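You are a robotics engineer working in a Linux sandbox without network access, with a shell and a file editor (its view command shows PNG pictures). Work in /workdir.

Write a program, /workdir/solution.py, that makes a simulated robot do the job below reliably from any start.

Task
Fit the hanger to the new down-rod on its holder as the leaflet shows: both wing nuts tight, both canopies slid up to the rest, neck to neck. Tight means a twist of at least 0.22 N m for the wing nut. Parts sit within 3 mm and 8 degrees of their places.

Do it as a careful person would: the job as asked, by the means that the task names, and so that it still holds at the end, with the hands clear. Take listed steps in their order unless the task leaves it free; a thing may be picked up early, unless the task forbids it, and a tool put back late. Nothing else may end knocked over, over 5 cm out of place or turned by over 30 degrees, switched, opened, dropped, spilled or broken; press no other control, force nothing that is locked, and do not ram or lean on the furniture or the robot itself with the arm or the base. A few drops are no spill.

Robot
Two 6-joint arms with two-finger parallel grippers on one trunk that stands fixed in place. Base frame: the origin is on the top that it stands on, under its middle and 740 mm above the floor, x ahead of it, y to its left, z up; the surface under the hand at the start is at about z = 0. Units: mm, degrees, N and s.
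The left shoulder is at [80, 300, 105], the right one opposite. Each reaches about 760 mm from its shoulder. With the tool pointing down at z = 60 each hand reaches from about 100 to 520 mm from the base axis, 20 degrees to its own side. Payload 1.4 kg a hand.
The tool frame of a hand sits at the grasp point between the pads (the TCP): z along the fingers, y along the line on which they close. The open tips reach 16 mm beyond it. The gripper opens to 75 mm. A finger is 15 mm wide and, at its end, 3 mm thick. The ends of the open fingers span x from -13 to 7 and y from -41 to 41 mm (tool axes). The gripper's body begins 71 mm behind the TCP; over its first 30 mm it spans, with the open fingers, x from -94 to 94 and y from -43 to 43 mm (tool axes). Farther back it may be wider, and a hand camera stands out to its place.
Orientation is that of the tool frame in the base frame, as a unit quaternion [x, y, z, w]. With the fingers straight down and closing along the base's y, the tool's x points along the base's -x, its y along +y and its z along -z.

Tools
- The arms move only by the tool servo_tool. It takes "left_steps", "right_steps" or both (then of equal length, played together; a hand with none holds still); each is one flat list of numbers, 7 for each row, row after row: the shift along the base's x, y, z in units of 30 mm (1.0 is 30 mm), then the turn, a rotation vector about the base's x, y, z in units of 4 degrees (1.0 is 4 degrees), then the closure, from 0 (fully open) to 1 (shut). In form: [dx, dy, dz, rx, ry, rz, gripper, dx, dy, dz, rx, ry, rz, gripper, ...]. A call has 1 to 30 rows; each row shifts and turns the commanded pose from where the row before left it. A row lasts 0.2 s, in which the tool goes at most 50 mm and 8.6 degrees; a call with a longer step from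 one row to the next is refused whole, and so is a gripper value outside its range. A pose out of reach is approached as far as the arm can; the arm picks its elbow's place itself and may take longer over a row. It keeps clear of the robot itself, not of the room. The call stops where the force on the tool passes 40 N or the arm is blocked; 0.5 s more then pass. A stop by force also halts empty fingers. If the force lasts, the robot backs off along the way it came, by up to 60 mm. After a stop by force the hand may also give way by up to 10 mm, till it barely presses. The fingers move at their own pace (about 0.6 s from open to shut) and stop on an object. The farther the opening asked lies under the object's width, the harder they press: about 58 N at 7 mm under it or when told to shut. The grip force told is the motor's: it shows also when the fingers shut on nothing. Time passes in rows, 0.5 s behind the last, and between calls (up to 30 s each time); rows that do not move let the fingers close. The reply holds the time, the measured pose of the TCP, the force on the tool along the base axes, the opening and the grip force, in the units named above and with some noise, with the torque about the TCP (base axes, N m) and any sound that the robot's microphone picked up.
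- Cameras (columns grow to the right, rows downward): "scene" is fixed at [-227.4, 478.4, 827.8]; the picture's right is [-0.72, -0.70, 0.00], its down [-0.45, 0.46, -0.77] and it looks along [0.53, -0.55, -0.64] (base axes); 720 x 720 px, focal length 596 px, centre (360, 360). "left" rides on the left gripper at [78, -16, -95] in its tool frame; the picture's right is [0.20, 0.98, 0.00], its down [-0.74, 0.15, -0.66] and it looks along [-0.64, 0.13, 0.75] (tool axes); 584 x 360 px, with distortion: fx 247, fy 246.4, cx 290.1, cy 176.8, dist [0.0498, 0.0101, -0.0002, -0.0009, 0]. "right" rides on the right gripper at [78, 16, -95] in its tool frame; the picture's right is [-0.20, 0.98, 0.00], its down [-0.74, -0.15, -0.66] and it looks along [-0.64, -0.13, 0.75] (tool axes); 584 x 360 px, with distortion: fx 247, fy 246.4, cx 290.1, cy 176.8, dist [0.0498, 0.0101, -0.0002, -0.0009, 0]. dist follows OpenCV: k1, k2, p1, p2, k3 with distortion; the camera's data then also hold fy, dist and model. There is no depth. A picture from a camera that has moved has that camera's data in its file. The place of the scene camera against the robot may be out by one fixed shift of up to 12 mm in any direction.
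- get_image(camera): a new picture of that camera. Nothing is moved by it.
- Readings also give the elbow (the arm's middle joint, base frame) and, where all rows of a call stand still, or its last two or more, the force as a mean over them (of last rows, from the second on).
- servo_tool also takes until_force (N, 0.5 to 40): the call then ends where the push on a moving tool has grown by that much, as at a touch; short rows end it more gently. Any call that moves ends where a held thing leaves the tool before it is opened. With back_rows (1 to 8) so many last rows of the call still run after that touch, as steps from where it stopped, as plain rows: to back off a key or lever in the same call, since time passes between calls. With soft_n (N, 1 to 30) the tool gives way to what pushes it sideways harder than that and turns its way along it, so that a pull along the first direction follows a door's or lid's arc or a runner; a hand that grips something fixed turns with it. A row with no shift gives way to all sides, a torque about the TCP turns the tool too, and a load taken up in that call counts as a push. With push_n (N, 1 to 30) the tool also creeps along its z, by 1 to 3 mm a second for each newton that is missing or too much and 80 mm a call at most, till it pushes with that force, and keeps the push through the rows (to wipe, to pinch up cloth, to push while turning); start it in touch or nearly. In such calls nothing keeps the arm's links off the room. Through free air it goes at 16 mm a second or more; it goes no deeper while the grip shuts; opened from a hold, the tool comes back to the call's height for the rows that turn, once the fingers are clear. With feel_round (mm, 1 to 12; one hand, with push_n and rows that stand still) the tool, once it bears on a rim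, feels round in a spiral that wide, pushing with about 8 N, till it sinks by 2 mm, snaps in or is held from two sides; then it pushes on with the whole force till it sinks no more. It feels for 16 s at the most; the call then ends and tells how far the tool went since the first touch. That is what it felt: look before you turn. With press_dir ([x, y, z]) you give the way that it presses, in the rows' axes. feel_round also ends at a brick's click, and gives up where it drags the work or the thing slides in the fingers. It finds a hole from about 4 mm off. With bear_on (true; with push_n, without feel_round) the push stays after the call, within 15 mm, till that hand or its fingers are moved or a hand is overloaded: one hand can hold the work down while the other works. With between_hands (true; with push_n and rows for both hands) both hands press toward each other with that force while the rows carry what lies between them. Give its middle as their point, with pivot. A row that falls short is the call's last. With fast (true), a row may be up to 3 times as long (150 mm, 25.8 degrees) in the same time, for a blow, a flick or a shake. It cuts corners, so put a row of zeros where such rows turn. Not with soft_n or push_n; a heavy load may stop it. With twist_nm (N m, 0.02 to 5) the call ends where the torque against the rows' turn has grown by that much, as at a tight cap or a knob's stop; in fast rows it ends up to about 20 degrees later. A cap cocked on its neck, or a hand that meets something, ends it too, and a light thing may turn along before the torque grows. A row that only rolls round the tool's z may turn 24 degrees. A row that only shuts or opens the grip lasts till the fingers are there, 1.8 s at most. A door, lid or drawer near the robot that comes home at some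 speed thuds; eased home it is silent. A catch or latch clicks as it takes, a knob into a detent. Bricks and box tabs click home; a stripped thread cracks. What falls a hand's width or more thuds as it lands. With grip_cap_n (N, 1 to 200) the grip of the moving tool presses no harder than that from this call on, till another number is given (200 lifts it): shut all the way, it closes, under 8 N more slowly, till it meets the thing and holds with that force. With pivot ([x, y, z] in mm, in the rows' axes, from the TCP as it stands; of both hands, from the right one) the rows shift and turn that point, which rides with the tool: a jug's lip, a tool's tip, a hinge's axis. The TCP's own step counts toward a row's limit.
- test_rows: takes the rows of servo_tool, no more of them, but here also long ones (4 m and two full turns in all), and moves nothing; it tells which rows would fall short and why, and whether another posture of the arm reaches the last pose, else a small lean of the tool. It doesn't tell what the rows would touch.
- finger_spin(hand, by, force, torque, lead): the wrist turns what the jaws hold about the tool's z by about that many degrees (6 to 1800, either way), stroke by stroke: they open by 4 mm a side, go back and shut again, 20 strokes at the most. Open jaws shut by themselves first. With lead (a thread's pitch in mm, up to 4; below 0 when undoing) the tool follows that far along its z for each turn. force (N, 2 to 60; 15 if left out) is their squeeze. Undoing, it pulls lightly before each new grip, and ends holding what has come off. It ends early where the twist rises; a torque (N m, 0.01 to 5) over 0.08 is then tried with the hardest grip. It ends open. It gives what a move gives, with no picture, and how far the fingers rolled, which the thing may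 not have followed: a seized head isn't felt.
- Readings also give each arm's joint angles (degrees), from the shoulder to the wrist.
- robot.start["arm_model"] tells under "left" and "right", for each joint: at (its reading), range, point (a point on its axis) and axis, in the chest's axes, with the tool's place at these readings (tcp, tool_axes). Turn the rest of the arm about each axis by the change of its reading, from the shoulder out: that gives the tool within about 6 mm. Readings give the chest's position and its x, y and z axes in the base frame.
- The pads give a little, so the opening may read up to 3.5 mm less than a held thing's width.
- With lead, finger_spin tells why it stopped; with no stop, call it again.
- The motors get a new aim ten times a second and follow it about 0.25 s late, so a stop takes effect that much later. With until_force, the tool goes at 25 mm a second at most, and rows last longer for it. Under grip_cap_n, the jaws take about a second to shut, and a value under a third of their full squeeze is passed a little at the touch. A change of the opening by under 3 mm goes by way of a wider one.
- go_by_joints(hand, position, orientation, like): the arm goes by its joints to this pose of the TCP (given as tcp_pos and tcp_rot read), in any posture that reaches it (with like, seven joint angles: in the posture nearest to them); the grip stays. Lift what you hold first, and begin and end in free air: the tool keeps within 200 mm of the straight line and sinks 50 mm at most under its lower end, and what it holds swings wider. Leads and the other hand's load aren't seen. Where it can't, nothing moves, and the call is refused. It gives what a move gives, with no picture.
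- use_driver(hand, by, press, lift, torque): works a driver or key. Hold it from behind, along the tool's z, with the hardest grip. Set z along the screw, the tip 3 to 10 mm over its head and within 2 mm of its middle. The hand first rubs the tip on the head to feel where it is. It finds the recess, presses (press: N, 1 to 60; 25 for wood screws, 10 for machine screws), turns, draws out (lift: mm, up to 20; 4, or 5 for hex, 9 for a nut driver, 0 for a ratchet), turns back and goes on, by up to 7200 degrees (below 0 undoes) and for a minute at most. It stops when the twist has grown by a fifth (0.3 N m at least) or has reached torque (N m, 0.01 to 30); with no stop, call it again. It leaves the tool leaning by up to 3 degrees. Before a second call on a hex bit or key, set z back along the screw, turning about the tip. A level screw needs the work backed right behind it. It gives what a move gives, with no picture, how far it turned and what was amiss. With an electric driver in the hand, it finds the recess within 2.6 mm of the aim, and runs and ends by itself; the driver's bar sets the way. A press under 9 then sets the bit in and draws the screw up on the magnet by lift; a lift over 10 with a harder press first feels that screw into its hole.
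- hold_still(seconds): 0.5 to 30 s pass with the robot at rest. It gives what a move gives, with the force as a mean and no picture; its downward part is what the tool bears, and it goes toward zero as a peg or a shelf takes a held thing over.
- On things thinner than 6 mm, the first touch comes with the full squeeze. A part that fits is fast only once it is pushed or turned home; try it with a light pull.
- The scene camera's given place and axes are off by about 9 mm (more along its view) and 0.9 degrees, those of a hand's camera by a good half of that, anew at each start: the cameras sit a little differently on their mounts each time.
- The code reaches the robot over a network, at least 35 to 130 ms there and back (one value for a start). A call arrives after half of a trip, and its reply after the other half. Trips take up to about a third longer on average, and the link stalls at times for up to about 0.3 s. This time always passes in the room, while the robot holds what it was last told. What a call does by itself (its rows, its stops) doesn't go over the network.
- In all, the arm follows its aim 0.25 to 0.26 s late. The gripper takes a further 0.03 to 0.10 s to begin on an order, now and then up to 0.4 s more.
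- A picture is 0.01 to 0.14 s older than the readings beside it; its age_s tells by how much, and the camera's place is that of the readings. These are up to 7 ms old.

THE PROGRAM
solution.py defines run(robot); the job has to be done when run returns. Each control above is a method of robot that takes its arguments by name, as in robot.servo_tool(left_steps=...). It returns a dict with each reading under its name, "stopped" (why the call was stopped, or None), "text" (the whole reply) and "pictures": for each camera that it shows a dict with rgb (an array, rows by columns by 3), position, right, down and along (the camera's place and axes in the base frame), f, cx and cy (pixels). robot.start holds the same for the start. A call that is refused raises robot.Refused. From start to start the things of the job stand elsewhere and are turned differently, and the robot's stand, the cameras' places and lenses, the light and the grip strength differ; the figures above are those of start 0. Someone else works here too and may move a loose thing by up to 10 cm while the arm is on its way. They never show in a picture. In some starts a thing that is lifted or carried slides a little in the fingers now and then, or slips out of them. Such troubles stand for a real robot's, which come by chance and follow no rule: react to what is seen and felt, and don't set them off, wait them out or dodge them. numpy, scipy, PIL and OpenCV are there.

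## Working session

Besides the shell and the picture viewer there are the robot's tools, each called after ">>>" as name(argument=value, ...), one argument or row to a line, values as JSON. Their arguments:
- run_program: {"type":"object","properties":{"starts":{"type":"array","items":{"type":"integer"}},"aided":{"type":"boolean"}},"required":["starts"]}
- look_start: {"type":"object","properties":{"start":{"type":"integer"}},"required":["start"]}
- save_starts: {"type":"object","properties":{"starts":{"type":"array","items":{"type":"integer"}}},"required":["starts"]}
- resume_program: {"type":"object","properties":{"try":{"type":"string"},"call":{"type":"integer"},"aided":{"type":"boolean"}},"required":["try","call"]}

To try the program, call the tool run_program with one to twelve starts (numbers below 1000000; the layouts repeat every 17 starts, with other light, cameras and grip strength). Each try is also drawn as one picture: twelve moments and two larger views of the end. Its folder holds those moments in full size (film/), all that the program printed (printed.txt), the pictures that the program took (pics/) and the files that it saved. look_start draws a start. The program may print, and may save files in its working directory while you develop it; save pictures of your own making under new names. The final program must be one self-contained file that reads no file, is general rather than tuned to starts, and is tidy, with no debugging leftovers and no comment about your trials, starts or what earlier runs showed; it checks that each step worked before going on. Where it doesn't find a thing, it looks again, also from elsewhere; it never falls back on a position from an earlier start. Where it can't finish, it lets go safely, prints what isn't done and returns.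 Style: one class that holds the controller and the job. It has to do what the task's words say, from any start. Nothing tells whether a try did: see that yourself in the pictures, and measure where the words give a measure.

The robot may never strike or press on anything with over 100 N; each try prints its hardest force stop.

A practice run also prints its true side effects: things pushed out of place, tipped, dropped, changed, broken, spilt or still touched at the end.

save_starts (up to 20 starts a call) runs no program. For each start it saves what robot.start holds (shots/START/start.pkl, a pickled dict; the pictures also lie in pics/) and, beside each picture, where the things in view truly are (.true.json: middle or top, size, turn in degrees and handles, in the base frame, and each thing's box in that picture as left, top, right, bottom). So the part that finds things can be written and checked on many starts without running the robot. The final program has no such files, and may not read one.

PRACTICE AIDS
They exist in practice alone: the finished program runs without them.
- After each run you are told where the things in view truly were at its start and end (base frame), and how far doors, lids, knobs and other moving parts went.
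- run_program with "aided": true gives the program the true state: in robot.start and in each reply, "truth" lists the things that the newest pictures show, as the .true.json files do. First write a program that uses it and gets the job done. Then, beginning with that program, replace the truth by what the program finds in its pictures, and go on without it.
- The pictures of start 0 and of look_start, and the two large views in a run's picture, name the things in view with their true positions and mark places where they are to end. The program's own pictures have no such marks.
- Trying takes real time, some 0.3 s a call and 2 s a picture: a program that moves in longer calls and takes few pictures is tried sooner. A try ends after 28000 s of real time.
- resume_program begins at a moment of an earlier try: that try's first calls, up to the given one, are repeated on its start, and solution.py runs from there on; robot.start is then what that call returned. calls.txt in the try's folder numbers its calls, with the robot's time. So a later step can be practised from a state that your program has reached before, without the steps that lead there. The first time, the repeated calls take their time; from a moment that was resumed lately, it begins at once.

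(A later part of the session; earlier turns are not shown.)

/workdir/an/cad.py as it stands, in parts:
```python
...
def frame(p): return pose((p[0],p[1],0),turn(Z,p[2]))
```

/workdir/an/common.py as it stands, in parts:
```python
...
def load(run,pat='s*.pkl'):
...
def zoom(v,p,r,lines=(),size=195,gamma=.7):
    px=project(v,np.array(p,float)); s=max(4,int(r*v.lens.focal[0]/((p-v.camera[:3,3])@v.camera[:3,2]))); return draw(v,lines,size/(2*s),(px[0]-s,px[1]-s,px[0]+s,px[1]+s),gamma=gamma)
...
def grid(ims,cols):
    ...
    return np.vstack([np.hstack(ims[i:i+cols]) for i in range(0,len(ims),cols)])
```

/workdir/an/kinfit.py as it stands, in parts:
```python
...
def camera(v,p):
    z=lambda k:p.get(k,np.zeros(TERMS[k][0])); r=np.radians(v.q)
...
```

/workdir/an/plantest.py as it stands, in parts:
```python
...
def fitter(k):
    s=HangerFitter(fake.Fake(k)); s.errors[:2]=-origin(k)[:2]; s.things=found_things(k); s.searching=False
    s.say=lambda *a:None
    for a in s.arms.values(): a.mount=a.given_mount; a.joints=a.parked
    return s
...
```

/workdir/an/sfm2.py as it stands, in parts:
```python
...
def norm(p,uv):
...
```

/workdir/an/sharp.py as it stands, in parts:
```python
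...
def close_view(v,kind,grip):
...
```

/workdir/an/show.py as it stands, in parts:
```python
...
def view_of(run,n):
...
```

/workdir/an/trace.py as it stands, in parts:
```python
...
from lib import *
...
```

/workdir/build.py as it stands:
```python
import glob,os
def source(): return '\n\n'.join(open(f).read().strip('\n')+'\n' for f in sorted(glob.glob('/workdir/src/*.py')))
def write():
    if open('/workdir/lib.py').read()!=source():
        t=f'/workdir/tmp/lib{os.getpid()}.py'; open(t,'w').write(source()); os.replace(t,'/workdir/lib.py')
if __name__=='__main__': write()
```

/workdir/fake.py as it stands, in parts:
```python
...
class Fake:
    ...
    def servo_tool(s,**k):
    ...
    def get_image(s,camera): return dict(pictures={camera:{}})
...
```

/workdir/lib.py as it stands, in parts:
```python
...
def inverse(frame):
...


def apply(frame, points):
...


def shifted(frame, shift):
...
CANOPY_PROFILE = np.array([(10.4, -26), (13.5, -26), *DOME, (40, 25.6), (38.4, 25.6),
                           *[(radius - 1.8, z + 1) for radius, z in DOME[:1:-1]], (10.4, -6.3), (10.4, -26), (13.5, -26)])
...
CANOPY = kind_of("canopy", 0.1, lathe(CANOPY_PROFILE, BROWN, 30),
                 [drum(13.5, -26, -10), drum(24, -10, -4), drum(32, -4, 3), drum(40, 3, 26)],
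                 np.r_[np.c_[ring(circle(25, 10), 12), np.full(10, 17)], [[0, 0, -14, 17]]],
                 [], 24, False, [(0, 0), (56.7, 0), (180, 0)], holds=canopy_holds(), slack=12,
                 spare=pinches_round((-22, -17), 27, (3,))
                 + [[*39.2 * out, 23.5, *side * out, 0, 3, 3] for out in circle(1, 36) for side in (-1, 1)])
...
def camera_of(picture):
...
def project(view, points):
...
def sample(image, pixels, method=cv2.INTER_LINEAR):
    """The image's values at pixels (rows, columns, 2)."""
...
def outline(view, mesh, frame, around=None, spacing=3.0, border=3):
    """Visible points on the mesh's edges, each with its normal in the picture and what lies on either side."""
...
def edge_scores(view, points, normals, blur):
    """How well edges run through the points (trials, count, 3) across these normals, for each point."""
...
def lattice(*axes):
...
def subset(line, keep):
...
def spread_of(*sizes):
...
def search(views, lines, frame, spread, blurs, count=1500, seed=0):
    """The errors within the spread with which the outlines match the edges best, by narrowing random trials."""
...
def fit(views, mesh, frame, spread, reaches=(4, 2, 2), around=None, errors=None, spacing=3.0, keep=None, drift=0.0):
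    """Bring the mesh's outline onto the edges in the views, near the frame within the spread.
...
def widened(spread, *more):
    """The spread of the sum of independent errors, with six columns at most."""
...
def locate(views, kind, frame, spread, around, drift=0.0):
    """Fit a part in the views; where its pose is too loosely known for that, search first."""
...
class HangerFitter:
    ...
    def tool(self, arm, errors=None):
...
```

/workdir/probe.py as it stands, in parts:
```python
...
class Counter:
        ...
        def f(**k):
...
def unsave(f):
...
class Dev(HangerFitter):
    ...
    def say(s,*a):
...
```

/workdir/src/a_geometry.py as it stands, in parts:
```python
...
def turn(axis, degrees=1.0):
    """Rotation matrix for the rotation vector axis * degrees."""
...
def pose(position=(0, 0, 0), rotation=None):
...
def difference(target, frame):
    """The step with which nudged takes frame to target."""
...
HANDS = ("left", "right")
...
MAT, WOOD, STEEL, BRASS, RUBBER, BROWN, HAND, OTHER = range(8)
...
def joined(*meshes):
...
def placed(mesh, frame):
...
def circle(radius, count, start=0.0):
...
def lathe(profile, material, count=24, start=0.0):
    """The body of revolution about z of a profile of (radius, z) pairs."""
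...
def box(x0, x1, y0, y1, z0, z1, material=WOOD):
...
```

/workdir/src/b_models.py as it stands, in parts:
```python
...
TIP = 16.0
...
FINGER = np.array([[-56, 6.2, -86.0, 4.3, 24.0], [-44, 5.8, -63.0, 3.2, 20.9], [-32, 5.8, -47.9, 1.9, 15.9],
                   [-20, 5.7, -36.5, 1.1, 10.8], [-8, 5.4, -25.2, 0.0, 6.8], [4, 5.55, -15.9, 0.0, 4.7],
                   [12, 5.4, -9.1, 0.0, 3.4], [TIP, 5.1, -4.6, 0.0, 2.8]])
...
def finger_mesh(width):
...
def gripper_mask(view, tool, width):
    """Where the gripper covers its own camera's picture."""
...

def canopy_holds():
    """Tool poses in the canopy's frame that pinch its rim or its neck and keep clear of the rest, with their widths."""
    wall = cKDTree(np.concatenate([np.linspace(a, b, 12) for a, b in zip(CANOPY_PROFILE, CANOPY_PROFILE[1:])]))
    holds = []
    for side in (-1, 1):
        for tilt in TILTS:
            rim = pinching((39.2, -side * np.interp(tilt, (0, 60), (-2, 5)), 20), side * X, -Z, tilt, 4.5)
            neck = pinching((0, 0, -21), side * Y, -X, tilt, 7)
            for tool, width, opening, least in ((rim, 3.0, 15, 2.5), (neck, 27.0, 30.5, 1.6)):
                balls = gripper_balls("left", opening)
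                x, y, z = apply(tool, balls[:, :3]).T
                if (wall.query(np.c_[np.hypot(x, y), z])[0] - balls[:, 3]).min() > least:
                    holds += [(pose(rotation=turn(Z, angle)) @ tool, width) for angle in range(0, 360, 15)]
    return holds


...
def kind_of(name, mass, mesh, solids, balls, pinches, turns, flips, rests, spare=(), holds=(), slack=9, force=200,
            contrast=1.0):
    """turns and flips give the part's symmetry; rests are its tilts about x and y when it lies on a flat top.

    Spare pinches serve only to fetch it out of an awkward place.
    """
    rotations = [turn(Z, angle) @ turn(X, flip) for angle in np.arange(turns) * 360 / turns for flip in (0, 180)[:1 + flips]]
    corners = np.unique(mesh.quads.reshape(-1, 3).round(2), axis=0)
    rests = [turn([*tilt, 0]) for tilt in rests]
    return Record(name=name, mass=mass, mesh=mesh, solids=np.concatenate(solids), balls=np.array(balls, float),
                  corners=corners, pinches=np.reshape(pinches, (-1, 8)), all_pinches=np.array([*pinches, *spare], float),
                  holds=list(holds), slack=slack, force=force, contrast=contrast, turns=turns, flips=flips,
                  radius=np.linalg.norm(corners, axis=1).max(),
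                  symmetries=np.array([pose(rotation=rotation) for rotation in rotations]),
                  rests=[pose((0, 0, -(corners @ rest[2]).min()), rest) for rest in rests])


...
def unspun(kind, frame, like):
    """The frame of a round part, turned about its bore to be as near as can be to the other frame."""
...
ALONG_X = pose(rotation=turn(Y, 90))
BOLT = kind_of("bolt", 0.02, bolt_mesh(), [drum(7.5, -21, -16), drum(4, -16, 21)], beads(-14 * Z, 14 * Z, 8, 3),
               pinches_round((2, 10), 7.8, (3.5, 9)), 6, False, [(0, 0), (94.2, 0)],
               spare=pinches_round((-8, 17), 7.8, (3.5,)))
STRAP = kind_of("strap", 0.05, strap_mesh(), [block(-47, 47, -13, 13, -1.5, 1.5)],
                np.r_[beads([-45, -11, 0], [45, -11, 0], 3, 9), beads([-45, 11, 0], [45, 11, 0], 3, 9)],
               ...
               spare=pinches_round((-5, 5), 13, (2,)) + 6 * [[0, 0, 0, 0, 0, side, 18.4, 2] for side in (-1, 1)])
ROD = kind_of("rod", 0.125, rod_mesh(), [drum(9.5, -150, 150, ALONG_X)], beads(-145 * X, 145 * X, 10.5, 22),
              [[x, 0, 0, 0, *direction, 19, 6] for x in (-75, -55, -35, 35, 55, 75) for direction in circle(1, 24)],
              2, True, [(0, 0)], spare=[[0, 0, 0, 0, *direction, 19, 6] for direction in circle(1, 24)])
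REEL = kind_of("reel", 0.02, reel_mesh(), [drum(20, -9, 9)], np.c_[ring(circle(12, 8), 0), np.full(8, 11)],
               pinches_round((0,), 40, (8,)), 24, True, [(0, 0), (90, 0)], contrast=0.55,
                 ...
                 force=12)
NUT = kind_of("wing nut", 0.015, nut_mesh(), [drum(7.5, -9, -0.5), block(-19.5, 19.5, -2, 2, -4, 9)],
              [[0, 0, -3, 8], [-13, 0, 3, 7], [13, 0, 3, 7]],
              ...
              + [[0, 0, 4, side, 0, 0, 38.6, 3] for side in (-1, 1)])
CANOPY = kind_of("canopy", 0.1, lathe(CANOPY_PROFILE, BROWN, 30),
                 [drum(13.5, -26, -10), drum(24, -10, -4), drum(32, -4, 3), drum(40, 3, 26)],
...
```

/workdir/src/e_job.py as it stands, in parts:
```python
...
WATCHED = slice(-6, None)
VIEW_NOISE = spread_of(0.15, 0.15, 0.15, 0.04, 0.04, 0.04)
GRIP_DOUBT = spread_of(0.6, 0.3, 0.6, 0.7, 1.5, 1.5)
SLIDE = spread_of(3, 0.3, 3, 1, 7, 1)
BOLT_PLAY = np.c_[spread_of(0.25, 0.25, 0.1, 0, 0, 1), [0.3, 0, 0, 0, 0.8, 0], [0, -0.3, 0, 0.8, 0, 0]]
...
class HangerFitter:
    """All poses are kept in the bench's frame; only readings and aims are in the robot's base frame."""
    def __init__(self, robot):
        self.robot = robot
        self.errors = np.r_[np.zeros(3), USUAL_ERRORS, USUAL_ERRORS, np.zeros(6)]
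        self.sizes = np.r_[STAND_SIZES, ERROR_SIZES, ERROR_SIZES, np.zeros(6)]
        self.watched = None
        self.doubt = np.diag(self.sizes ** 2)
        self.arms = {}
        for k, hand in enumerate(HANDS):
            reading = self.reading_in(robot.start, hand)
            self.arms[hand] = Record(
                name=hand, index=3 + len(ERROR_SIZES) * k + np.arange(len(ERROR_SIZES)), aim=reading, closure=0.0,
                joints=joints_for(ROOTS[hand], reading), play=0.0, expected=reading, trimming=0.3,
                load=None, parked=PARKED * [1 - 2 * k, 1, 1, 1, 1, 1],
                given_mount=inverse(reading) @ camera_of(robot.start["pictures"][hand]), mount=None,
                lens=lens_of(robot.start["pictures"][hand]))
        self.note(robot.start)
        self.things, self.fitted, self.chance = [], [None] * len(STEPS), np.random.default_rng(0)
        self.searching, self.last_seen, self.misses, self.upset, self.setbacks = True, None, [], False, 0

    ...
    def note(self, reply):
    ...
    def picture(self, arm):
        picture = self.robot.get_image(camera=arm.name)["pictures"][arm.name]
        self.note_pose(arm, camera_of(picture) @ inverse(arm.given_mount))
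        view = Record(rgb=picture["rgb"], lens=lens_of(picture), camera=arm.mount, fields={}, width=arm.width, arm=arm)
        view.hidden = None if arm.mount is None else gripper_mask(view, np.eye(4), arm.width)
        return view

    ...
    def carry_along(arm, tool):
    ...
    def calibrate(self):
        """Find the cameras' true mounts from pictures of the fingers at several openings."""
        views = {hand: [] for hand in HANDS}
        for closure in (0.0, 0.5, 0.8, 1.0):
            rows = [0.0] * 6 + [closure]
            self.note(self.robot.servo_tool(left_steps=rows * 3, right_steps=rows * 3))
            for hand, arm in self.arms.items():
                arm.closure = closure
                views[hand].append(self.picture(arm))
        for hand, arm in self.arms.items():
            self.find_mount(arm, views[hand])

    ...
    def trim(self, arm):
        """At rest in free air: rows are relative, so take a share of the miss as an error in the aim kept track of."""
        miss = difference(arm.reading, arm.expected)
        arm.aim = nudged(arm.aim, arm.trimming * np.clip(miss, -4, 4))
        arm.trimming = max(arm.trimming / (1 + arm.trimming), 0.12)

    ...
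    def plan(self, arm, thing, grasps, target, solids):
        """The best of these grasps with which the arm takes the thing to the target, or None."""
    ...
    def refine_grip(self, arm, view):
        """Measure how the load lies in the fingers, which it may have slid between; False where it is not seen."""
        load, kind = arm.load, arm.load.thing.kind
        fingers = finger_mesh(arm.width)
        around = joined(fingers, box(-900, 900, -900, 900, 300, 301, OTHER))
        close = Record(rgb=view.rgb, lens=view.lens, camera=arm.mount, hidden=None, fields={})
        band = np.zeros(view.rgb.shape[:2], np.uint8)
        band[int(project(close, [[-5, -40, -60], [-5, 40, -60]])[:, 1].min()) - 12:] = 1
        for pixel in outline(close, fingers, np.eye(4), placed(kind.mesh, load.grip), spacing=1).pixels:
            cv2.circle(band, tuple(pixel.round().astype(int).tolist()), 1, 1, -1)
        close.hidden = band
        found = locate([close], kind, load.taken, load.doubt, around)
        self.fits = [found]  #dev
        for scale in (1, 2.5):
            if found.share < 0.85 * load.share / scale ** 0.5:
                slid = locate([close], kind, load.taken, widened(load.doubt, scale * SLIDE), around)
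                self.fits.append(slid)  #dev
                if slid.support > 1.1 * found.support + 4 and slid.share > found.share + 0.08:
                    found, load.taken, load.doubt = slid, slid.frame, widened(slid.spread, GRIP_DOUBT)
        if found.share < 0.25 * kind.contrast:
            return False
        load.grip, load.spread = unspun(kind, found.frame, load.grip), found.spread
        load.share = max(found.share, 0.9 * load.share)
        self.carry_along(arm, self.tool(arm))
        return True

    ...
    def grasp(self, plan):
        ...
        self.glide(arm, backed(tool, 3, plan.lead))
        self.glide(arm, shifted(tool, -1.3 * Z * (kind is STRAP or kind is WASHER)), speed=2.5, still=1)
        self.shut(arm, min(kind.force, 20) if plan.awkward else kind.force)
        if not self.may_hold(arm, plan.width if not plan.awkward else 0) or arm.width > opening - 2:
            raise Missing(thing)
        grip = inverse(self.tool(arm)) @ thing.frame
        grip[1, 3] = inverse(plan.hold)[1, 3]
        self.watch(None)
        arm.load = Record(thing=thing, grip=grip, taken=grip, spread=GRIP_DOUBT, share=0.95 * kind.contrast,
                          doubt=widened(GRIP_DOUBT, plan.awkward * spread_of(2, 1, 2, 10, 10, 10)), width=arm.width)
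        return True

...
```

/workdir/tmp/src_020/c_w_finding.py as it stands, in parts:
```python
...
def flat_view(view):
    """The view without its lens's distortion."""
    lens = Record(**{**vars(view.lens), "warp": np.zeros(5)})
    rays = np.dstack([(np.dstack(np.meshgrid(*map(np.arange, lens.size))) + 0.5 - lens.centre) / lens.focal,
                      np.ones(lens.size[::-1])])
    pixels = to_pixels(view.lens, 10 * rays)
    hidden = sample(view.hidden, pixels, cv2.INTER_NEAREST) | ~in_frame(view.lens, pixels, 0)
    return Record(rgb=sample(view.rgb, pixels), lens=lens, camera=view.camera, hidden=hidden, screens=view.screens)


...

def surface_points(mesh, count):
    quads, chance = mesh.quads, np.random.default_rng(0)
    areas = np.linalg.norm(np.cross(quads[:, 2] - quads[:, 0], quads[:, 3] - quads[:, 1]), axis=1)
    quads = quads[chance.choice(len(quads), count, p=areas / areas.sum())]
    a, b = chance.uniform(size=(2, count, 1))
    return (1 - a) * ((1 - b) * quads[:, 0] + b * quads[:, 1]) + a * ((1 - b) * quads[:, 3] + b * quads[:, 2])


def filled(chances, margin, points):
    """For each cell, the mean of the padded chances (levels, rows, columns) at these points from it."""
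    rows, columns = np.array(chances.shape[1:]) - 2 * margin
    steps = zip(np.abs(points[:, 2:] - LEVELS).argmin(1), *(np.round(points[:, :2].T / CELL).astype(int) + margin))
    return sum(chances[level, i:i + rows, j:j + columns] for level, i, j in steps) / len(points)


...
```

View /workdir/tmp/a.png

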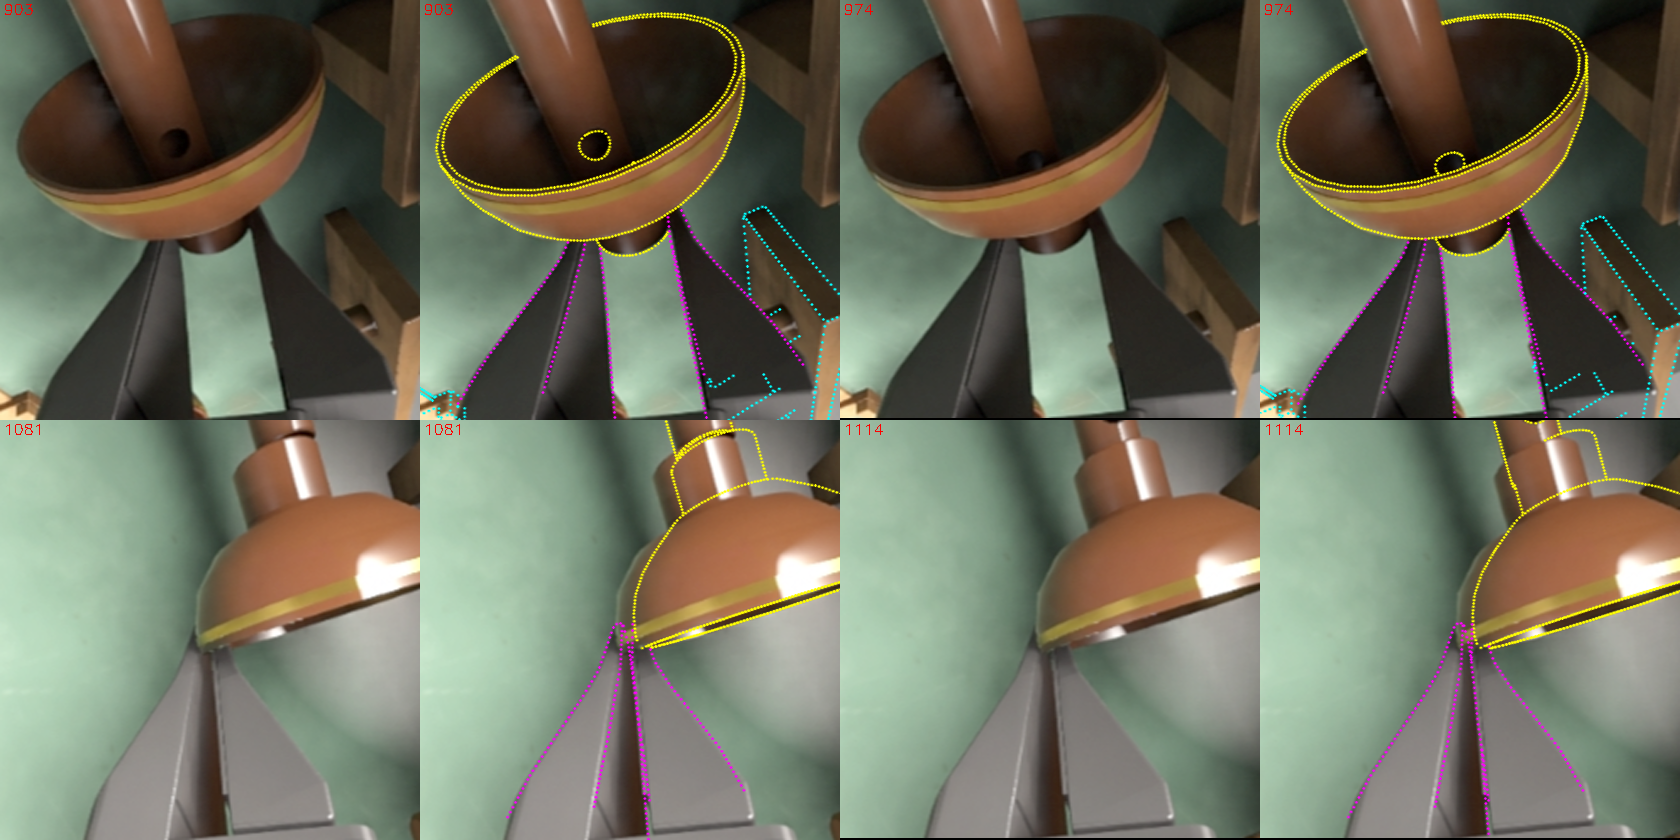

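```bash
cd /workdir/an; cat > t30.py <<'E'
from common import *
from probe import *
from show import view_of
from sharp import close_view
run='021_start351'
for n in (1072,1077,1081,1184,1188,1280):
    try: v=view_of(run,n)
    except Exception as e: print(n,'none'); continue
    if not v.load: 
        t=min(v.things,key=lambda t:np.linalg.norm(t.frame[:3,3]-v.tool[:3,3])); print(n,'rel',(inverse(v.tool)@t.frame)[:3].round(2)); continue
    c,ar=close_view(v,CANOPY,v.load.grip)
    best=max((locate([c],CANOPY,shifted(v.load.grip,[0,dy,0]),spread_of(5,3,5,7,7,7),ar) for dy in (-6,0,6)),key=lambda f:f.support)
    print(n,v.width,'share',round(best.share,2),'grip',v.load.grip[:3,3],v.load.grip[:3,2],'best',best.frame[:3,3],best.frame[:3,2])
E
python t30.py; python trace.py 021_start351 1071 1078 right | cut -c1-210; python show.py 021_start351 1072 1077 both full s=700 c=2
```

```text
1072 rel [[-0.    0.61 -0.79 16.32]
 [ 1.   -0.   -0.   37.73]
 [-0.   -0.79 -0.61 39.18]]
1077 3.7 share 0.71 grip [23.86 39.24 26.59] [-0.77  0.11 -0.63] best [22.47 33.41 24.84] [-0.81  0.13 -0.57]
1081 3.6 share 0.69 grip [22.85 38.92 26.96] [-0.78  0.14 -0.61] best [18.66 37.08 32.25] [-0.78  0.14 -0.61]
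1184 2.5 share 0.61 grip [18.54 38.22 34.18] [-0.78  0.11 -0.62] best [19.58 36.5  28.17] [-0.74  0.09 -0.66]
1188 2.5 share 0.68 grip [18.22 38.1  33.64] [-0.8   0.14 -0.58] best [25.81 33.87 23.7 ] [-0.86  0.14 -0.5 ]
1280 none
1071 {'right_steps': 7} [ 342.3 -436.6   64.1] [ -6.68   2.25 123.71  42.98  51.2   79.  ] [2.7 1.1 1.4] [0.03 0.   0.  ] 14.8 
1073 {'right_steps': 3} [ 339.7 -449.3   57.1] [ -9.13   2.35 125.67  38.37  51.11  75.51] [2.8 0.9 0.7] [-0.04  0.05 -0.04] 14.8 
1074 {'right_steps': 3} [ 340.2 -452.6   55.6] [ -9.74   2.49 126.01  37.05  51.06  74.6 ] [-1.8  0.8  0.1] [-0.04  0.02 -0.05] 14.8 
1075 {'right_steps': 2, 'grip_cap_n': 200} [ 343.  -454.2   57.6] [ -9.75   2.23 126.2   35.88  51.48  74.37] [2.7 2.  5.3] [ 0.12 -0.14  0.04] 3.6 
1076 {'right_steps': 8} [ 344.3 -454.    83.5] [ -9.62  -0.2  122.52  41.36  51.61  74.54] [ 0.2 -0.4 -2.5] [ 0.04 -0.06  0.01] 3.7 
1078 {'right_steps': 24} [ 416.5 -366.5   48.6] [-33.29  31.76  99.17  57.1  -43.03  55.02] [-3.8  3.2  0.1] [-0.08  0.02  0.01] 3.6 
```

View /workdir/tmp/a.png

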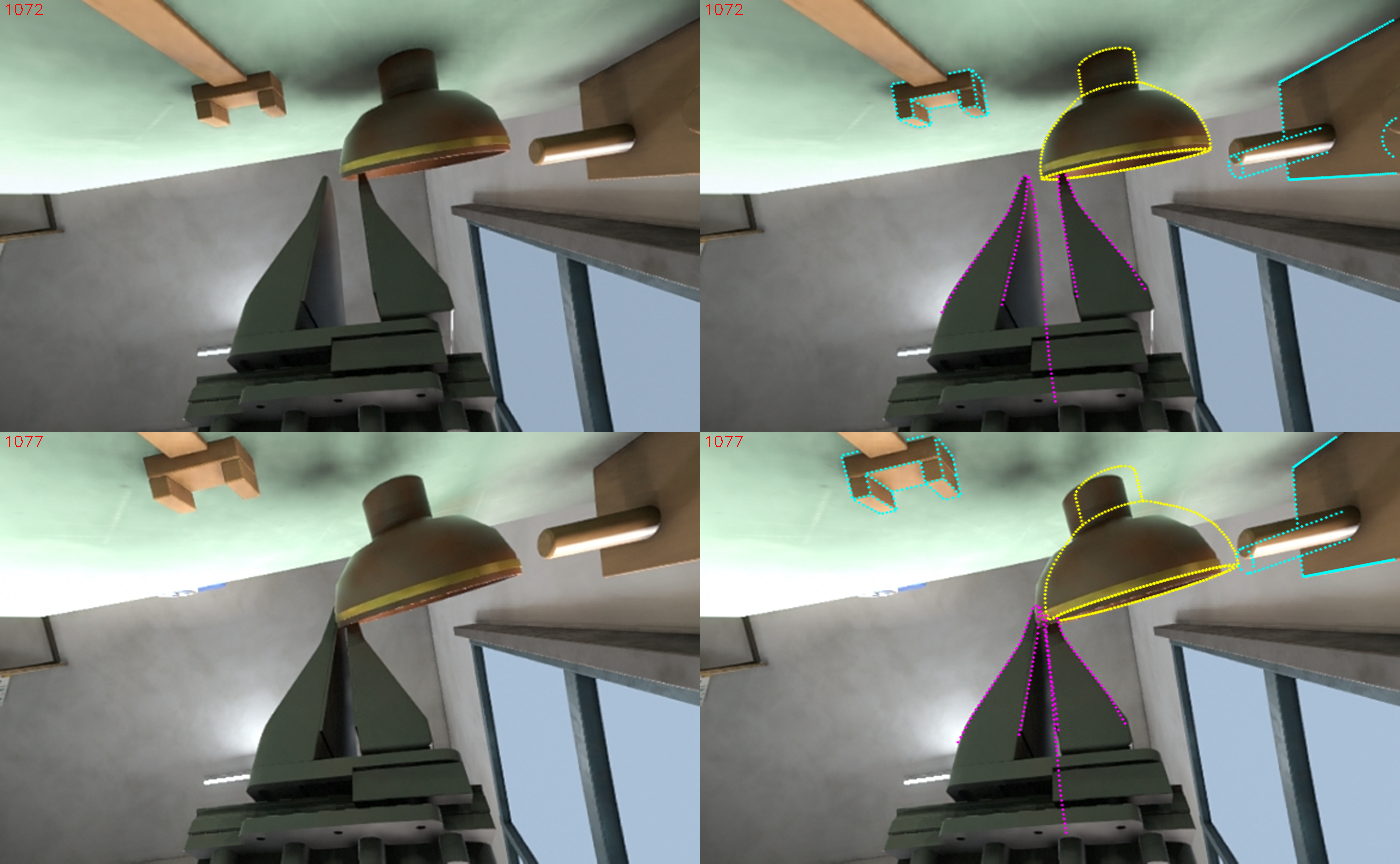

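```bash
cd /workdir/an; cat > t31.py <<'E'
from common import *
from probe import *
from show import view_of
from sharp import close_view
zs=np.arange(12,26.1,.5); A=[]
for run in ('021_start351','021_start344','021_start341'):
  for f in sorted(glob.glob(f'/workdir/runs/{run}/v*.pk'))[-60::4]:
    v=view_of(run,int(f[-7:-3]))
    if not v.load or v.load.thing.kind is not CANOPY: continue
    c,ar=close_view(v,CANOPY,v.load.grip); b=locate([c],CANOPY,v.load.grip,spread_of(1,1,1,1,1,1),ar)
    if b.share<.66: continue
    r=np.interp(zs,CANOPY_PROFILE[1:10,1],CANOPY_PROFILE[1:10,0]); cam=apply(inverse(b.frame),c.camera[:3,3]); a0=np.arctan2(cam[1],cam[0]); an=a0+np.radians(np.arange(-40,41,4))
    P=np.stack([r[None]*np.cos(an)[:,None],r[None]*np.sin(an)[:,None],zs[None]+0*an[:,None]],-1)
    C=sample(v.rgb,project(c,apply(b.frame,P))).astype(float); y=np.median((C[...,1]-C[...,2])/(C[...,0]+10),0)
    A.append(y); print(run[-3:],f[-7:-3],round(b.share,2),' '.join('%2.0f'%(x*100) for x in y))
print(' '*14,' '.join('%2.0f'%z for z in zs))
E
python t31.py | tail -22
```

```text
               12 12 13 14 14 14 15 16 16 16 17 18 18 18 19 20 20 20 21 22 22 22 23 24 24 24 25 26 26
```

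```bash
cd /workdir/an; sed -i 's/\[-60::4\]/[-150::5]/; s/b.share<.66/b.share<.58/' t31.py; python t31.py | tail -22
```

```text
351 1001 0.76 20 20 21 21 21 21 21 21 20 21 20 21 21 22 23 27 32 38 42 43 42 39 37 28 23 21 20 20 24
351 1014 0.71 20 20 20 20 20 20 21 21 20 20 19 20 21 21 24 27 32 37 42 43 42 40 36 28 22 21 20 20 23
351 1030 0.73 20 20 20 21 21 20 21 20 20 20 21 21 21 22 23 27 33 38 42 43 42 39 37 29 22 21 20 20 24
351 1044 0.72 20 20 20 20 20 20 20 21 20 20 20 20 21 22 24 27 32 38 42 43 42 39 37 28 22 21 20 19 24
351 1081 0.61 20 20 20 20 20 19 19 19 19 18 19 18 18 19 21 26 34 41 43 43 42 38 31 23 19 18 15 14 17
351 1097 0.6 21 21 20 20 20 19 19 19 19 19 18 18 18 19 21 26 34 41 44 44 42 38 31 24 20 19 16 15 17
351 1111 0.62 20 21 21 20 20 19 19 19 19 19 19 19 18 19 21 26 35 41 44 44 42 37 30 23 20 18 16 14 18
351 1124 0.62 20 21 20 20 20 19 19 19 19 19 19 19 19 19 21 26 34 41 43 43 42 37 31 24 20 18 16 14 18
351 1140 0.6 20 20 21 21 20 19 19 19 19 19 19 19 19 19 21 25 33 41 44 44 42 38 32 24 20 18 16 14 17
351 1152 0.59 21 20 20 20 20 19 19 19 19 19 19 19 18 18 20 24 32 40 43 44 43 38 32 24 19 17 16 14 16
351 1388 0.61 18 18 18 18 18 18 18 19 18 19 20 20 21 22 26 29 33 35 39 41 41 39 37 30 24 21 20 20 21
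351 1411 0.63 17 17 17 17 17 18 18 18 19 19 19 20 21 23 26 29 33 35 39 40 40 38 37 30 24 21 20 20 22
351 1426 0.61 17 17 18 18 18 18 18 18 18 19 19 19 21 23 26 29 32 35 38 41 40 38 37 30 24 21 19 19 21
341 1116 0.6 23 23 23 24 24 24 24 25 25 25 26 26 27 29 32 34 37 40 43 45 44 43 40 34 29 26 25 25 26
341 1129 0.59 23 24 24 24 24 24 24 25 25 25 25 26 27 28 31 34 37 40 44 46 44 43 40 34 28 26 25 25 27
341 1143 0.58 23 23 23 24 24 24 24 25 24 25 26 26 27 29 32 35 38 41 44 45 44 43 40 34 28 26 25 25 27
341 1275 0.61 22 22 23 24 24 23 23 24 24 24 25 26 27 29 32 34 37 40 43 45 44 42 41 35 29 26 24 24 27
               12 12 13 14 14 14 15 16 16 16 17 18 18 18 19 20 20 20 21 22 22 22 23 24 24 24 25 26 26
```

```bash
cd /workdir && cp -r src src_021 && python - <<'E'
import re
p='src/b_models.py'; s=open(p).read()
s=s.replace('''def canopy_holds():''','''def canopy_mesh():
    band = lathe([(38.8, 19.8), (40.15, 19.8), (40.15, 23.4), (38.8, 23.4)], BRASS, 30)
    return joined(lathe(CANOPY_PROFILE, BROWN, 30), band)


def canopy_holds():''')
s=s.replace('kind_of("canopy", 0.1, lathe(CANOPY_PROFILE, BROWN, 30),','kind_of("canopy", 0.05, canopy_mesh(),')
s=s.replace('kind_of("rod", 0.125,','kind_of("rod", 0.08,').replace('kind_of("strap", 0.05,','kind_of("strap", 0.03,').replace('kind_of("bolt", 0.02,','kind_of("bolt", 0.015,').replace('kind_of("reel", 0.02,','kind_of("reel", 0.015,').replace('kind_of("wing nut", 0.015,','kind_of("wing nut", 0.01,')
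s=s.replace('corners=corners, pinches=','corners=corners, surface=surface_points(mesh, 3000), pinches=')
open(p,'w').write(s)
p='src/c_w_finding.py'; s=open(p).read()
i=s.index('def surface_points'); j=s.index('def filled'); sp=s[i:j]; s=s[:i]+s[j:]
s=s.replace('rgb=sample(view.rgb, pixels), lens=lens','rgb=sample(view.plain, pixels), lens=lens')
open(p,'w').write(s)
p='src/a_geometry.py'; s=open(p).read().rstrip('\n')+'\n\n\n'+sp.rstrip('\n')+'\n'; open(p,'w').write(s)
p='src/e_job.py'; s=open(p).read()
s=s.replace('VIEW_NOISE = spread_of(0.15, 0.15, 0.15, 0.04, 0.04, 0.04)','VIEW_NOISE = spread_of(0.2, 0.2, 0.2, 0.07, 0.07, 0.07)')
s=s.replace('GRIP_DOUBT = spread_of(0.6, 0.3, 0.6, 0.7, 1.5, 1.5)\nSLIDE = spread_of(3, 0.3, 3, 1, 7, 1)','GRIP_DOUBT = spread_of(0.6, 0.3, 0.6, 0.8, 1.5, 1.5)\nWOBBLE = spread_of(1, 0.5, 1, 5, 5, 5)\nSLIDE = spread_of(2.5, 0.3, 2.5, 1.5, 7, 1.5)')
open(p,'w').write(s)
E
python setm.py <<'E'
#after camera_of
def sharpened(rgb, blur):
    """The picture of a camera that blurs by so many pixels, made about as crisp as a good one's."""
    gain = float(np.clip(3.5 * (blur - 0.45), 0, 2))
    return cv2.addWeighted(rgb, 1 + gain, cv2.GaussianBlur(rgb, (0, 0), 1.2), -gain, 0)

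#after find_edges
def blurs_along(view, line):
    """How many pixels wide the clear edges under the outline are smeared."""
    steps = np.arange(-6, 6.1, 0.5)
    shades = sample(view.rgb, line.pixels[:, None] + steps[:, None] * line.normals[:, None], cv2.INTER_CUBIC).mean(2)
    rises = np.abs(shades[:, -3:].mean(1) - shades[:, :3].mean(1))
    slopes = np.abs(shades[:, 8:-6] - shades[:, 6:-8]).max(1)
    return (rises / np.maximum(slopes, 1) / 2.5)[rises > 25]

#after seen_from
def about_pinch(grip, spread):
    """A spread of shifts and of turns about the fingertips, for a part at this pose in the tool's frame."""
    return np.r_[spread[:3] + np.cross(np.radians(spread[3:].T), grip[:3, 3] - 11 * Z).T, spread[3:]]

#after fits_between
def is_pinched(kind, grip, width):
    """Whether both pads still cover a part at this pose in the tool's frame."""
    x, y, z = apply(grip, kind.surface).T
    covered = (z < TIP + 1) & (z > -15) & (x < FINGER[-1, 1] + 1) & (x > np.interp(z, FINGER[:, 0], FINGER[:, 2]) - 1)
    return all((covered & (np.abs(y - side * width / 2) < 3)).any() for side in (-1, 1))

    def picture(self, arm):
        rgb = self.robot.get_image(camera=arm.name)["pictures"][arm.name]["rgb"]
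        view = Record(rgb=sharpened(rgb, arm.blur), plain=rgb, lens=arm.lens, camera=arm.mount, fields={},
                      width=arm.width, arm=arm)
        view.hidden = None if arm.mount is None else gripper_mask(view, np.eye(4), arm.width)
        return view

    def find_mount(self, arm, views):
        """Where the camera sits on the gripper and how it blurs, from the fingers in views at several openings."""
        def rim(line):
            return (line.materials[:, 0] != line.materials[:, 1]) & (line.points[:, 2] > -45)

        def tips(view):
            line = outline(view, finger_mesh(view.width), np.eye(4))
            return subset(line, rim(line) & (line.points[:, 2] > -25))

        shifts, scores = lattice(*[np.arange(-15, 15.1, 1.5)] * 3), 0
        for view in views:
            view.camera = arm.mount
            line = tips(view)
            scores = scores + edge_scores(view, line.points - shifts[:, None], line.normals, 3).sum(1)
        centre = pose(arm.mount[:3, 3])
        found = fit(views, [placed(finger_mesh(view.width), inverse(centre)) for view in views], centre,
                    spread_of(4, 4, 4, 0.3, 0.3, 0.3), (5, 3, 2, 2), keep=lambda line: rim(
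                        Record(materials=line.materials, points=apply(centre, line.points))),
                    errors=np.r_[-shifts[scores.argmax()] / 4, 0, 0, 0])
        arm.mount = centre @ inverse(found.frame) @ arm.mount
        for view in views:
            view.camera = arm.mount
        arm.blur = np.median(np.concatenate([[0.5], *[blurs_along(view, tips(view)) for view in views]]))
        self.say("mount", arm.name, found.share, arm.blur, arm.mount[:3, 3])  #dev

    def calibrate(self):
        """Find the cameras' true mounts from pictures of the fingers at several openings."""
        views = {hand: [] for hand in HANDS}
        for closure in (0.0, 0.5, 0.8, 1.0):
            rows = [0.0] * 6 + [closure]
            self.note(self.robot.servo_tool(left_steps=rows * 3, right_steps=rows * 3))
            for hand, arm in self.arms.items():
                arm.closure = closure
                views[hand].append(self.picture(arm))
                views[hand][-1].hidden = None
        for hand, arm in self.arms.items():
            self.find_mount(arm, views[hand])

    def refine_grip(self, arm, view):
        """Measure how the load lies in the fingers, which it may have slid between; False where it is not seen."""
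        load, kind = arm.load, arm.load.thing.kind
        fingers = finger_mesh(arm.width)
        around = joined(fingers, box(-900, 900, -900, 900, 300, 301, OTHER))
        close = Record(rgb=view.rgb, lens=view.lens, camera=arm.mount, hidden=None, fields={})
        band = np.zeros(view.rgb.shape[:2], np.uint8)
        band[int(project(close, [[-5, -40, -60], [-5, 40, -60]])[:, 1].min()) - 12:] = 1
        for pixel in outline(close, fingers, np.eye(4), placed(kind.mesh, load.grip), spacing=1).pixels:
            cv2.circle(band, tuple(pixel.round().astype(int).tolist()), 1, 1, -1)
        close.hidden = band
        found = locate([close], kind, load.taken, about_pinch(load.taken, load.doubt), around)
        self.fits, moved_on = [found], load.doubt is not GRIP_DOUBT
        for scale in (1, 2.5):
            if found.share < 0.85 * load.share / scale ** 0.5:
                doubt = widened(load.doubt, scale * SLIDE, WOBBLE * (kind is CANOPY))
                slid = locate([close], kind, load.taken, about_pinch(load.taken, doubt), around)
                self.fits.append(slid)  #dev
                if (slid.support > 1.1 * found.support + 4 and slid.share > max(found.share + 0.1, 0.6 * load.share)
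                        and is_pinched(kind, slid.frame, load.width)):
                    found, moved_on = slid, True
        if found.share < 0.25 * kind.contrast:
            return False
        load.grip, load.spread = unspun(kind, found.frame, load.grip), found.spread
        if moved_on and found.share > 0.6 * load.share:
            load.taken, load.doubt = load.grip, GRIP_DOUBT
        load.share = max(found.share, 0.9 * load.share)
        self.carry_along(arm, self.tool(arm))
        return True
E
python - <<'E'
p='/workdir/src/e_job.py'; s=open(p).read()
s=s.replace('''                given_mount=inverse(reading) @ camera_of(robot.start["pictures"][hand]), mount=None,
''','''                mount=inverse(reading) @ camera_of(robot.start["pictures"][hand]), blur=0.0,
''')
s=s.replace('''        view.hidden = None if arm.mount is None else gripper_mask(view, np.eye(4), arm.width)''','''        view.hidden = gripper_mask(view, np.eye(4), arm.width)''')
s=s.replace('''        self.fits, moved_on = [found], load.doubt is not GRIP_DOUBT
''','''        moved_on = not np.array_equal(load.doubt, GRIP_DOUBT)
        self.fits = [found]  #dev
''')
s=s.replace('''        arm.load = Record(thing=thing, grip=grip, taken=grip, spread=GRIP_DOUBT, share=0.95 * kind.contrast,
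                          doubt=widened(GRIP_DOUBT, plan.awkward * spread_of(2, 1, 2, 10, 10, 10)), width=arm.width)
''','''        wobble = 2 if plan.awkward else kind is CANOPY
        arm.load = Record(thing=thing, grip=grip, taken=grip, spread=GRIP_DOUBT, share=0.9 * kind.contrast,
                          doubt=np.hypot(GRIP_DOUBT, wobble * WOBBLE), width=arm.width)
        arm.trimming = 0.35
''')
s=s.replace("arm.trimming = max(arm.trimming / (1 + arm.trimming), 0.12)","arm.trimming = max(arm.trimming / (1 + arm.trimming), 0.18)")
open(p,'w').write(s)
E
grep -n given_mount src/*.py an/plantest.py fake.py probe.py; sed -i 's/a.mount=a.given_mount; //' an/plantest.py
cat > an/t32.py <<'E'
from common import *
from probe import *
from show import view_of,tile
import fake
s=HangerFitter(fake.Fake(0)); arm=s.arms['left']; ims=[]
for run in sorted(glob.glob('/workdir/runs/021_*')):
    run=run.split('/')[-1]; prev=None
    for f in sorted(glob.glob(f'/workdir/runs/{run}/v*.pk')):
        v=unsave(f)
        if v.load and not (prev and prev.load) and v.load.thing.kind is CANOPY:
            v=view_of(run,v.n); old=v.load.grip
            t=min((t for t in prev.things if t.kind is CANOPY),key=lambda t:np.linalg.norm(t.frame[:3,3]-v.tool[:3,3]))
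            g=v.load.taken
            L=[l for l in open(f'/workdir/runs/{run}/log.txt') if l.startswith(f'#{v.n} ') and ' grip ' in l][0]; d=np.array(re.search(r'\)\] \[(.*?)\]',L)[1].split(),float)
            g=pose(old[:3,3]-d[:3],turn(-d[3:])@old[:3,:3])
            arm.mount=inverse(v.tool)@v.camera; arm.width=v.width; arm.load=Record(thing=t,grip=g,taken=g,share=.9,doubt=np.hypot(GRIP_DOUBT,WOBBLE),width=v.width); t0=time.time()
            s.refine_grip(arm,v); print(run[-3:],v.n,v.width,[(round(float(x.share),2),int(x.total)) for x in s.fits],difference(arm.load.grip,g),'vs old',difference(arm.load.grip,old)[:3],round(time.time()-t0,1))
            c=Record(rgb=v.rgb,lens=v.lens,camera=arm.mount,hidden=None); ims.append(zoom(c,arm.load.grip[:3,3],60,[outline(c,CANOPY.mesh,arm.load.grip,finger_mesh(v.width),spacing=4)],size=260,gamma=.8))
        prev=v
cv2.imwrite('/workdir/tmp/a.png',grid(ims[:28],7))
E
cd an && python t32.py
```

```text
new sharpened
new blurs_along
new about_pinch
new is_pinched
an/plantest.py:17:    for a in s.arms.values(): a.mount=a.given_mount; a.joints=a.parked
340 328 5.5 [(0.79, 196)] [ 0.64 -3.92  2.2   3.08  0.78  0.02] vs old [ 2.08 -3.24 -5.28] 0.5
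340 1098 27.0 [(0.76, 462), (0.75, 458)] [ 0.11 -0.31  0.41 -0.12  0.71 -0.87] vs old [ 0.   -0.03  0.08] 1.2
340 1135 4.4 [(0.73, 435), (0.72, 291)] [-4.09 -1.42  4.66  0.95 -0.06 -1.25] vs old [-1.79  0.37  0.51] 0.8
340 1241 3.3 [(0.51, 302), (0.64, 309)] [ 1.21 -3.18  2.21  0.9   0.78 -1.56] vs old [-0.04  0.02  0.11] 0.8
341 1080 5.0 [(0.55, 217), (0.79, 220)] [ 1.66 -4.14  2.24  3.4   0.46  0.02] vs old [ 3.93 -3.65 -6.39] 1.0
341 1112 27.0 [(0.68, 482), (0.66, 486)] [-0.16 -0.35 -0.62 -0.35 -0.13 -1.31] vs old [-0.   -0.    0.01] 1.4
341 1188 5.3 [(0.6, 287), (0.64, 289)] [-3.68  1.25  3.2  -1.46 -1.31  2.66] vs old [-2.05 -0.64 -1.41] 0.6
341 1239 26.9 [(0.6, 468), (0.59, 468)] [-0.08 -0.26 -0.76 -0.22  1.66 -0.82] vs old [ 0.01 -0.03  0.06] 1.3
341 1251 27.1 [(0.59, 464), (0.6, 489)] [-0.98 -0.18 -0.53 -0.15  0.84 -0.57] vs old [ 0.02 -0.03  0.09] 1.1
341 1263 26.8 [(0.6, 487), (0.6, 472)] [ 0.84 -0.15 -0.77 -0.14  0.6  -0.51] vs old [ 0.02 -0.01 -0.02] 1.2
341 1275 27.0 [(0.6, 494), (0.6, 490)] [ 0.11  0.04  0.08  0.05 -0.09  0.19] vs old [0.02 0.   0.06] 1.4
341 1287 26.9 [(0.61, 491), (0.6, 489)] [ 0.27  0.06 -0.58  0.05  0.54  0.2 ] vs old [0.03 0.   0.01] 1.2
341 1299 27.1 [(0.6, 479), (0.6, 485)] [ 0.15  0.   -0.3  -0.03  0.19 -0.12] vs old [0.01 0.   0.01] 1.4
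344 1245 3.9 [(0.3, 195), (0.66, 194)] [ 4.39 -4.02  3.7   3.64  0.51 -0.02] vs old [ 0.67 -0.82 -1.24] 0.9
344 1261 27.0 [(0.72, 523), (0.72, 506)] [ 0.07  0.28  0.07  0.14 -0.08  0.54] vs old [0.01 0.01 0.03] 1.5
344 1336 3.0 [(0.6, 269), (0.66, 269)] [-0.09  3.69  1.91 -2.34  1.86  4.16] vs old [ 2.27  3.36 -6.42] 0.7
348 536 4.6 [(0.62, 265), (0.81, 291)] [ 0.74 -4.26  1.88  2.84  0.3   0.01] vs old [ 0.04 -0.08 -0.11] 1.3
351 223 4.4 [(0.77, 194)] [ 0.11 -4.08  2.55  4.49 -0.67  0.02] vs old [ 0.14 -0.26 -0.3 ] 0.3
351 899 26.6 [(0.78, 438)] [ 1.43 -1.21  1.4  -0.38  0.93 -2.91] vs old [ 0.01 -0.07  0.11] 0.4
351 999 26.6 [(0.77, 441)] [0.47 0.29 0.32 0.2  0.13 1.58] vs old [ 0.01 -0.    0.06] 0.4
351 1077 3.7 [(0.71, 410), (0.71, 414)] [-2.68 -3.1   8.63  3.97 -1.03 -5.32] vs old [-4.93 -3.14  4.19] 1.2
351 1184 2.5 [(0.68, 291), (0.67, 291)] [ 1.56 -3.39  5.6   3.33 -0.76 -5.75] vs old [ 3.97 -2.41 -7.4 ] 0.7
351 1274 3.0 [(0.68, 293), (0.7, 292)] [ 0.27 -3.74  6.34  3.64 -0.25 -6.37] vs old [ 2.77 -2.96 -8.11] 0.6
351 1381 27.0 [(0.77, 453)] [ 1.29 -0.71  0.36 -0.44 -0.28 -1.65] vs old [-0.01 -0.03  0.  ] 0.4
353 497 3.9 [(0.57, 213), (0.81, 213)] [-0.77 -5.57  2.69  6.1   0.98  0.87] vs old [ 1.57 -4.91 -5.49] 1.1
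```

```bash
cd /workdir && sed -i 's/^WOBBLE = .*/WOBBLE = spread_of(1.5, 2, 1.5, 5, 4, 5)/' src/e_job.py && cd an && python t32.py | grep -v ' 2[67]\.[0-9] \['
```

```text
340 328 5.5 [(0.79, 199)] [ 0.94 -4.17  1.61  3.16  0.87  0.02] vs old [ 2.38 -3.49 -5.87] 0.5
340 1135 4.4 [(0.76, 291), (0.77, 291)] [-1.28 -2.83  1.25  0.98  0.31 -1.29] vs old [ 1.02 -1.04 -2.9 ] 1.1
340 1241 3.3 [(0.64, 306), (0.64, 309)] [ 1.47 -3.38  1.76  0.85  0.62 -1.47] vs old [ 0.22 -0.18 -0.34] 0.7
341 1080 5.0 [(0.79, 218)] [ 1.74 -4.22  2.1   3.46  0.5   0.03] vs old [ 4.01 -3.73 -6.53] 0.4
341 1188 5.3 [(0.67, 283), (0.69, 285)] [-0.58  3.66  0.85 -1.5   0.13  2.66] vs old [ 1.05  1.77 -3.76] 0.6
344 1245 3.9 [(0.64, 201), (0.66, 196)] [ 4.49 -4.13  3.42  3.61  0.54 -0.02] vs old [ 0.77 -0.93 -1.52] 0.8
344 1336 3.0 [(0.67, 274), (0.67, 273)] [ 0.09  4.57  0.74 -2.05  0.78  3.67] vs old [ 2.45  4.24 -7.59] 0.6
348 536 4.6 [(0.79, 306)] [ 0.79 -4.35  1.74  2.88  0.3   0.02] vs old [ 0.09 -0.17 -0.25] 0.4
351 223 4.4 [(0.77, 191)] [ 0.3  -4.25  2.17  4.56 -0.57  0.02] vs old [ 0.33 -0.43 -0.68] 0.3
351 1077 3.7 [(0.52, 282), (0.8, 412)] [ 0.62 -5.89  3.27  3.91 -0.71 -5.22] vs old [-1.63 -5.93 -1.17] 0.9
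351 1184 2.5 [(0.67, 291), (0.72, 304)] [ 1.65 -3.6   5.3   3.31 -0.87 -5.71] vs old [ 4.06 -2.62 -7.7 ] 0.6
351 1274 3.0 [(0.69, 292), (0.73, 304)] [ 0.37 -3.93  6.01  3.61 -0.38 -6.33] vs old [ 2.87 -3.15 -8.44] 0.6
353 497 3.9 [(0.79, 212)] [-0.73 -5.6   2.63  6.05  1.06  0.86] vs old [ 1.61 -4.94 -5.55] 0.4
```

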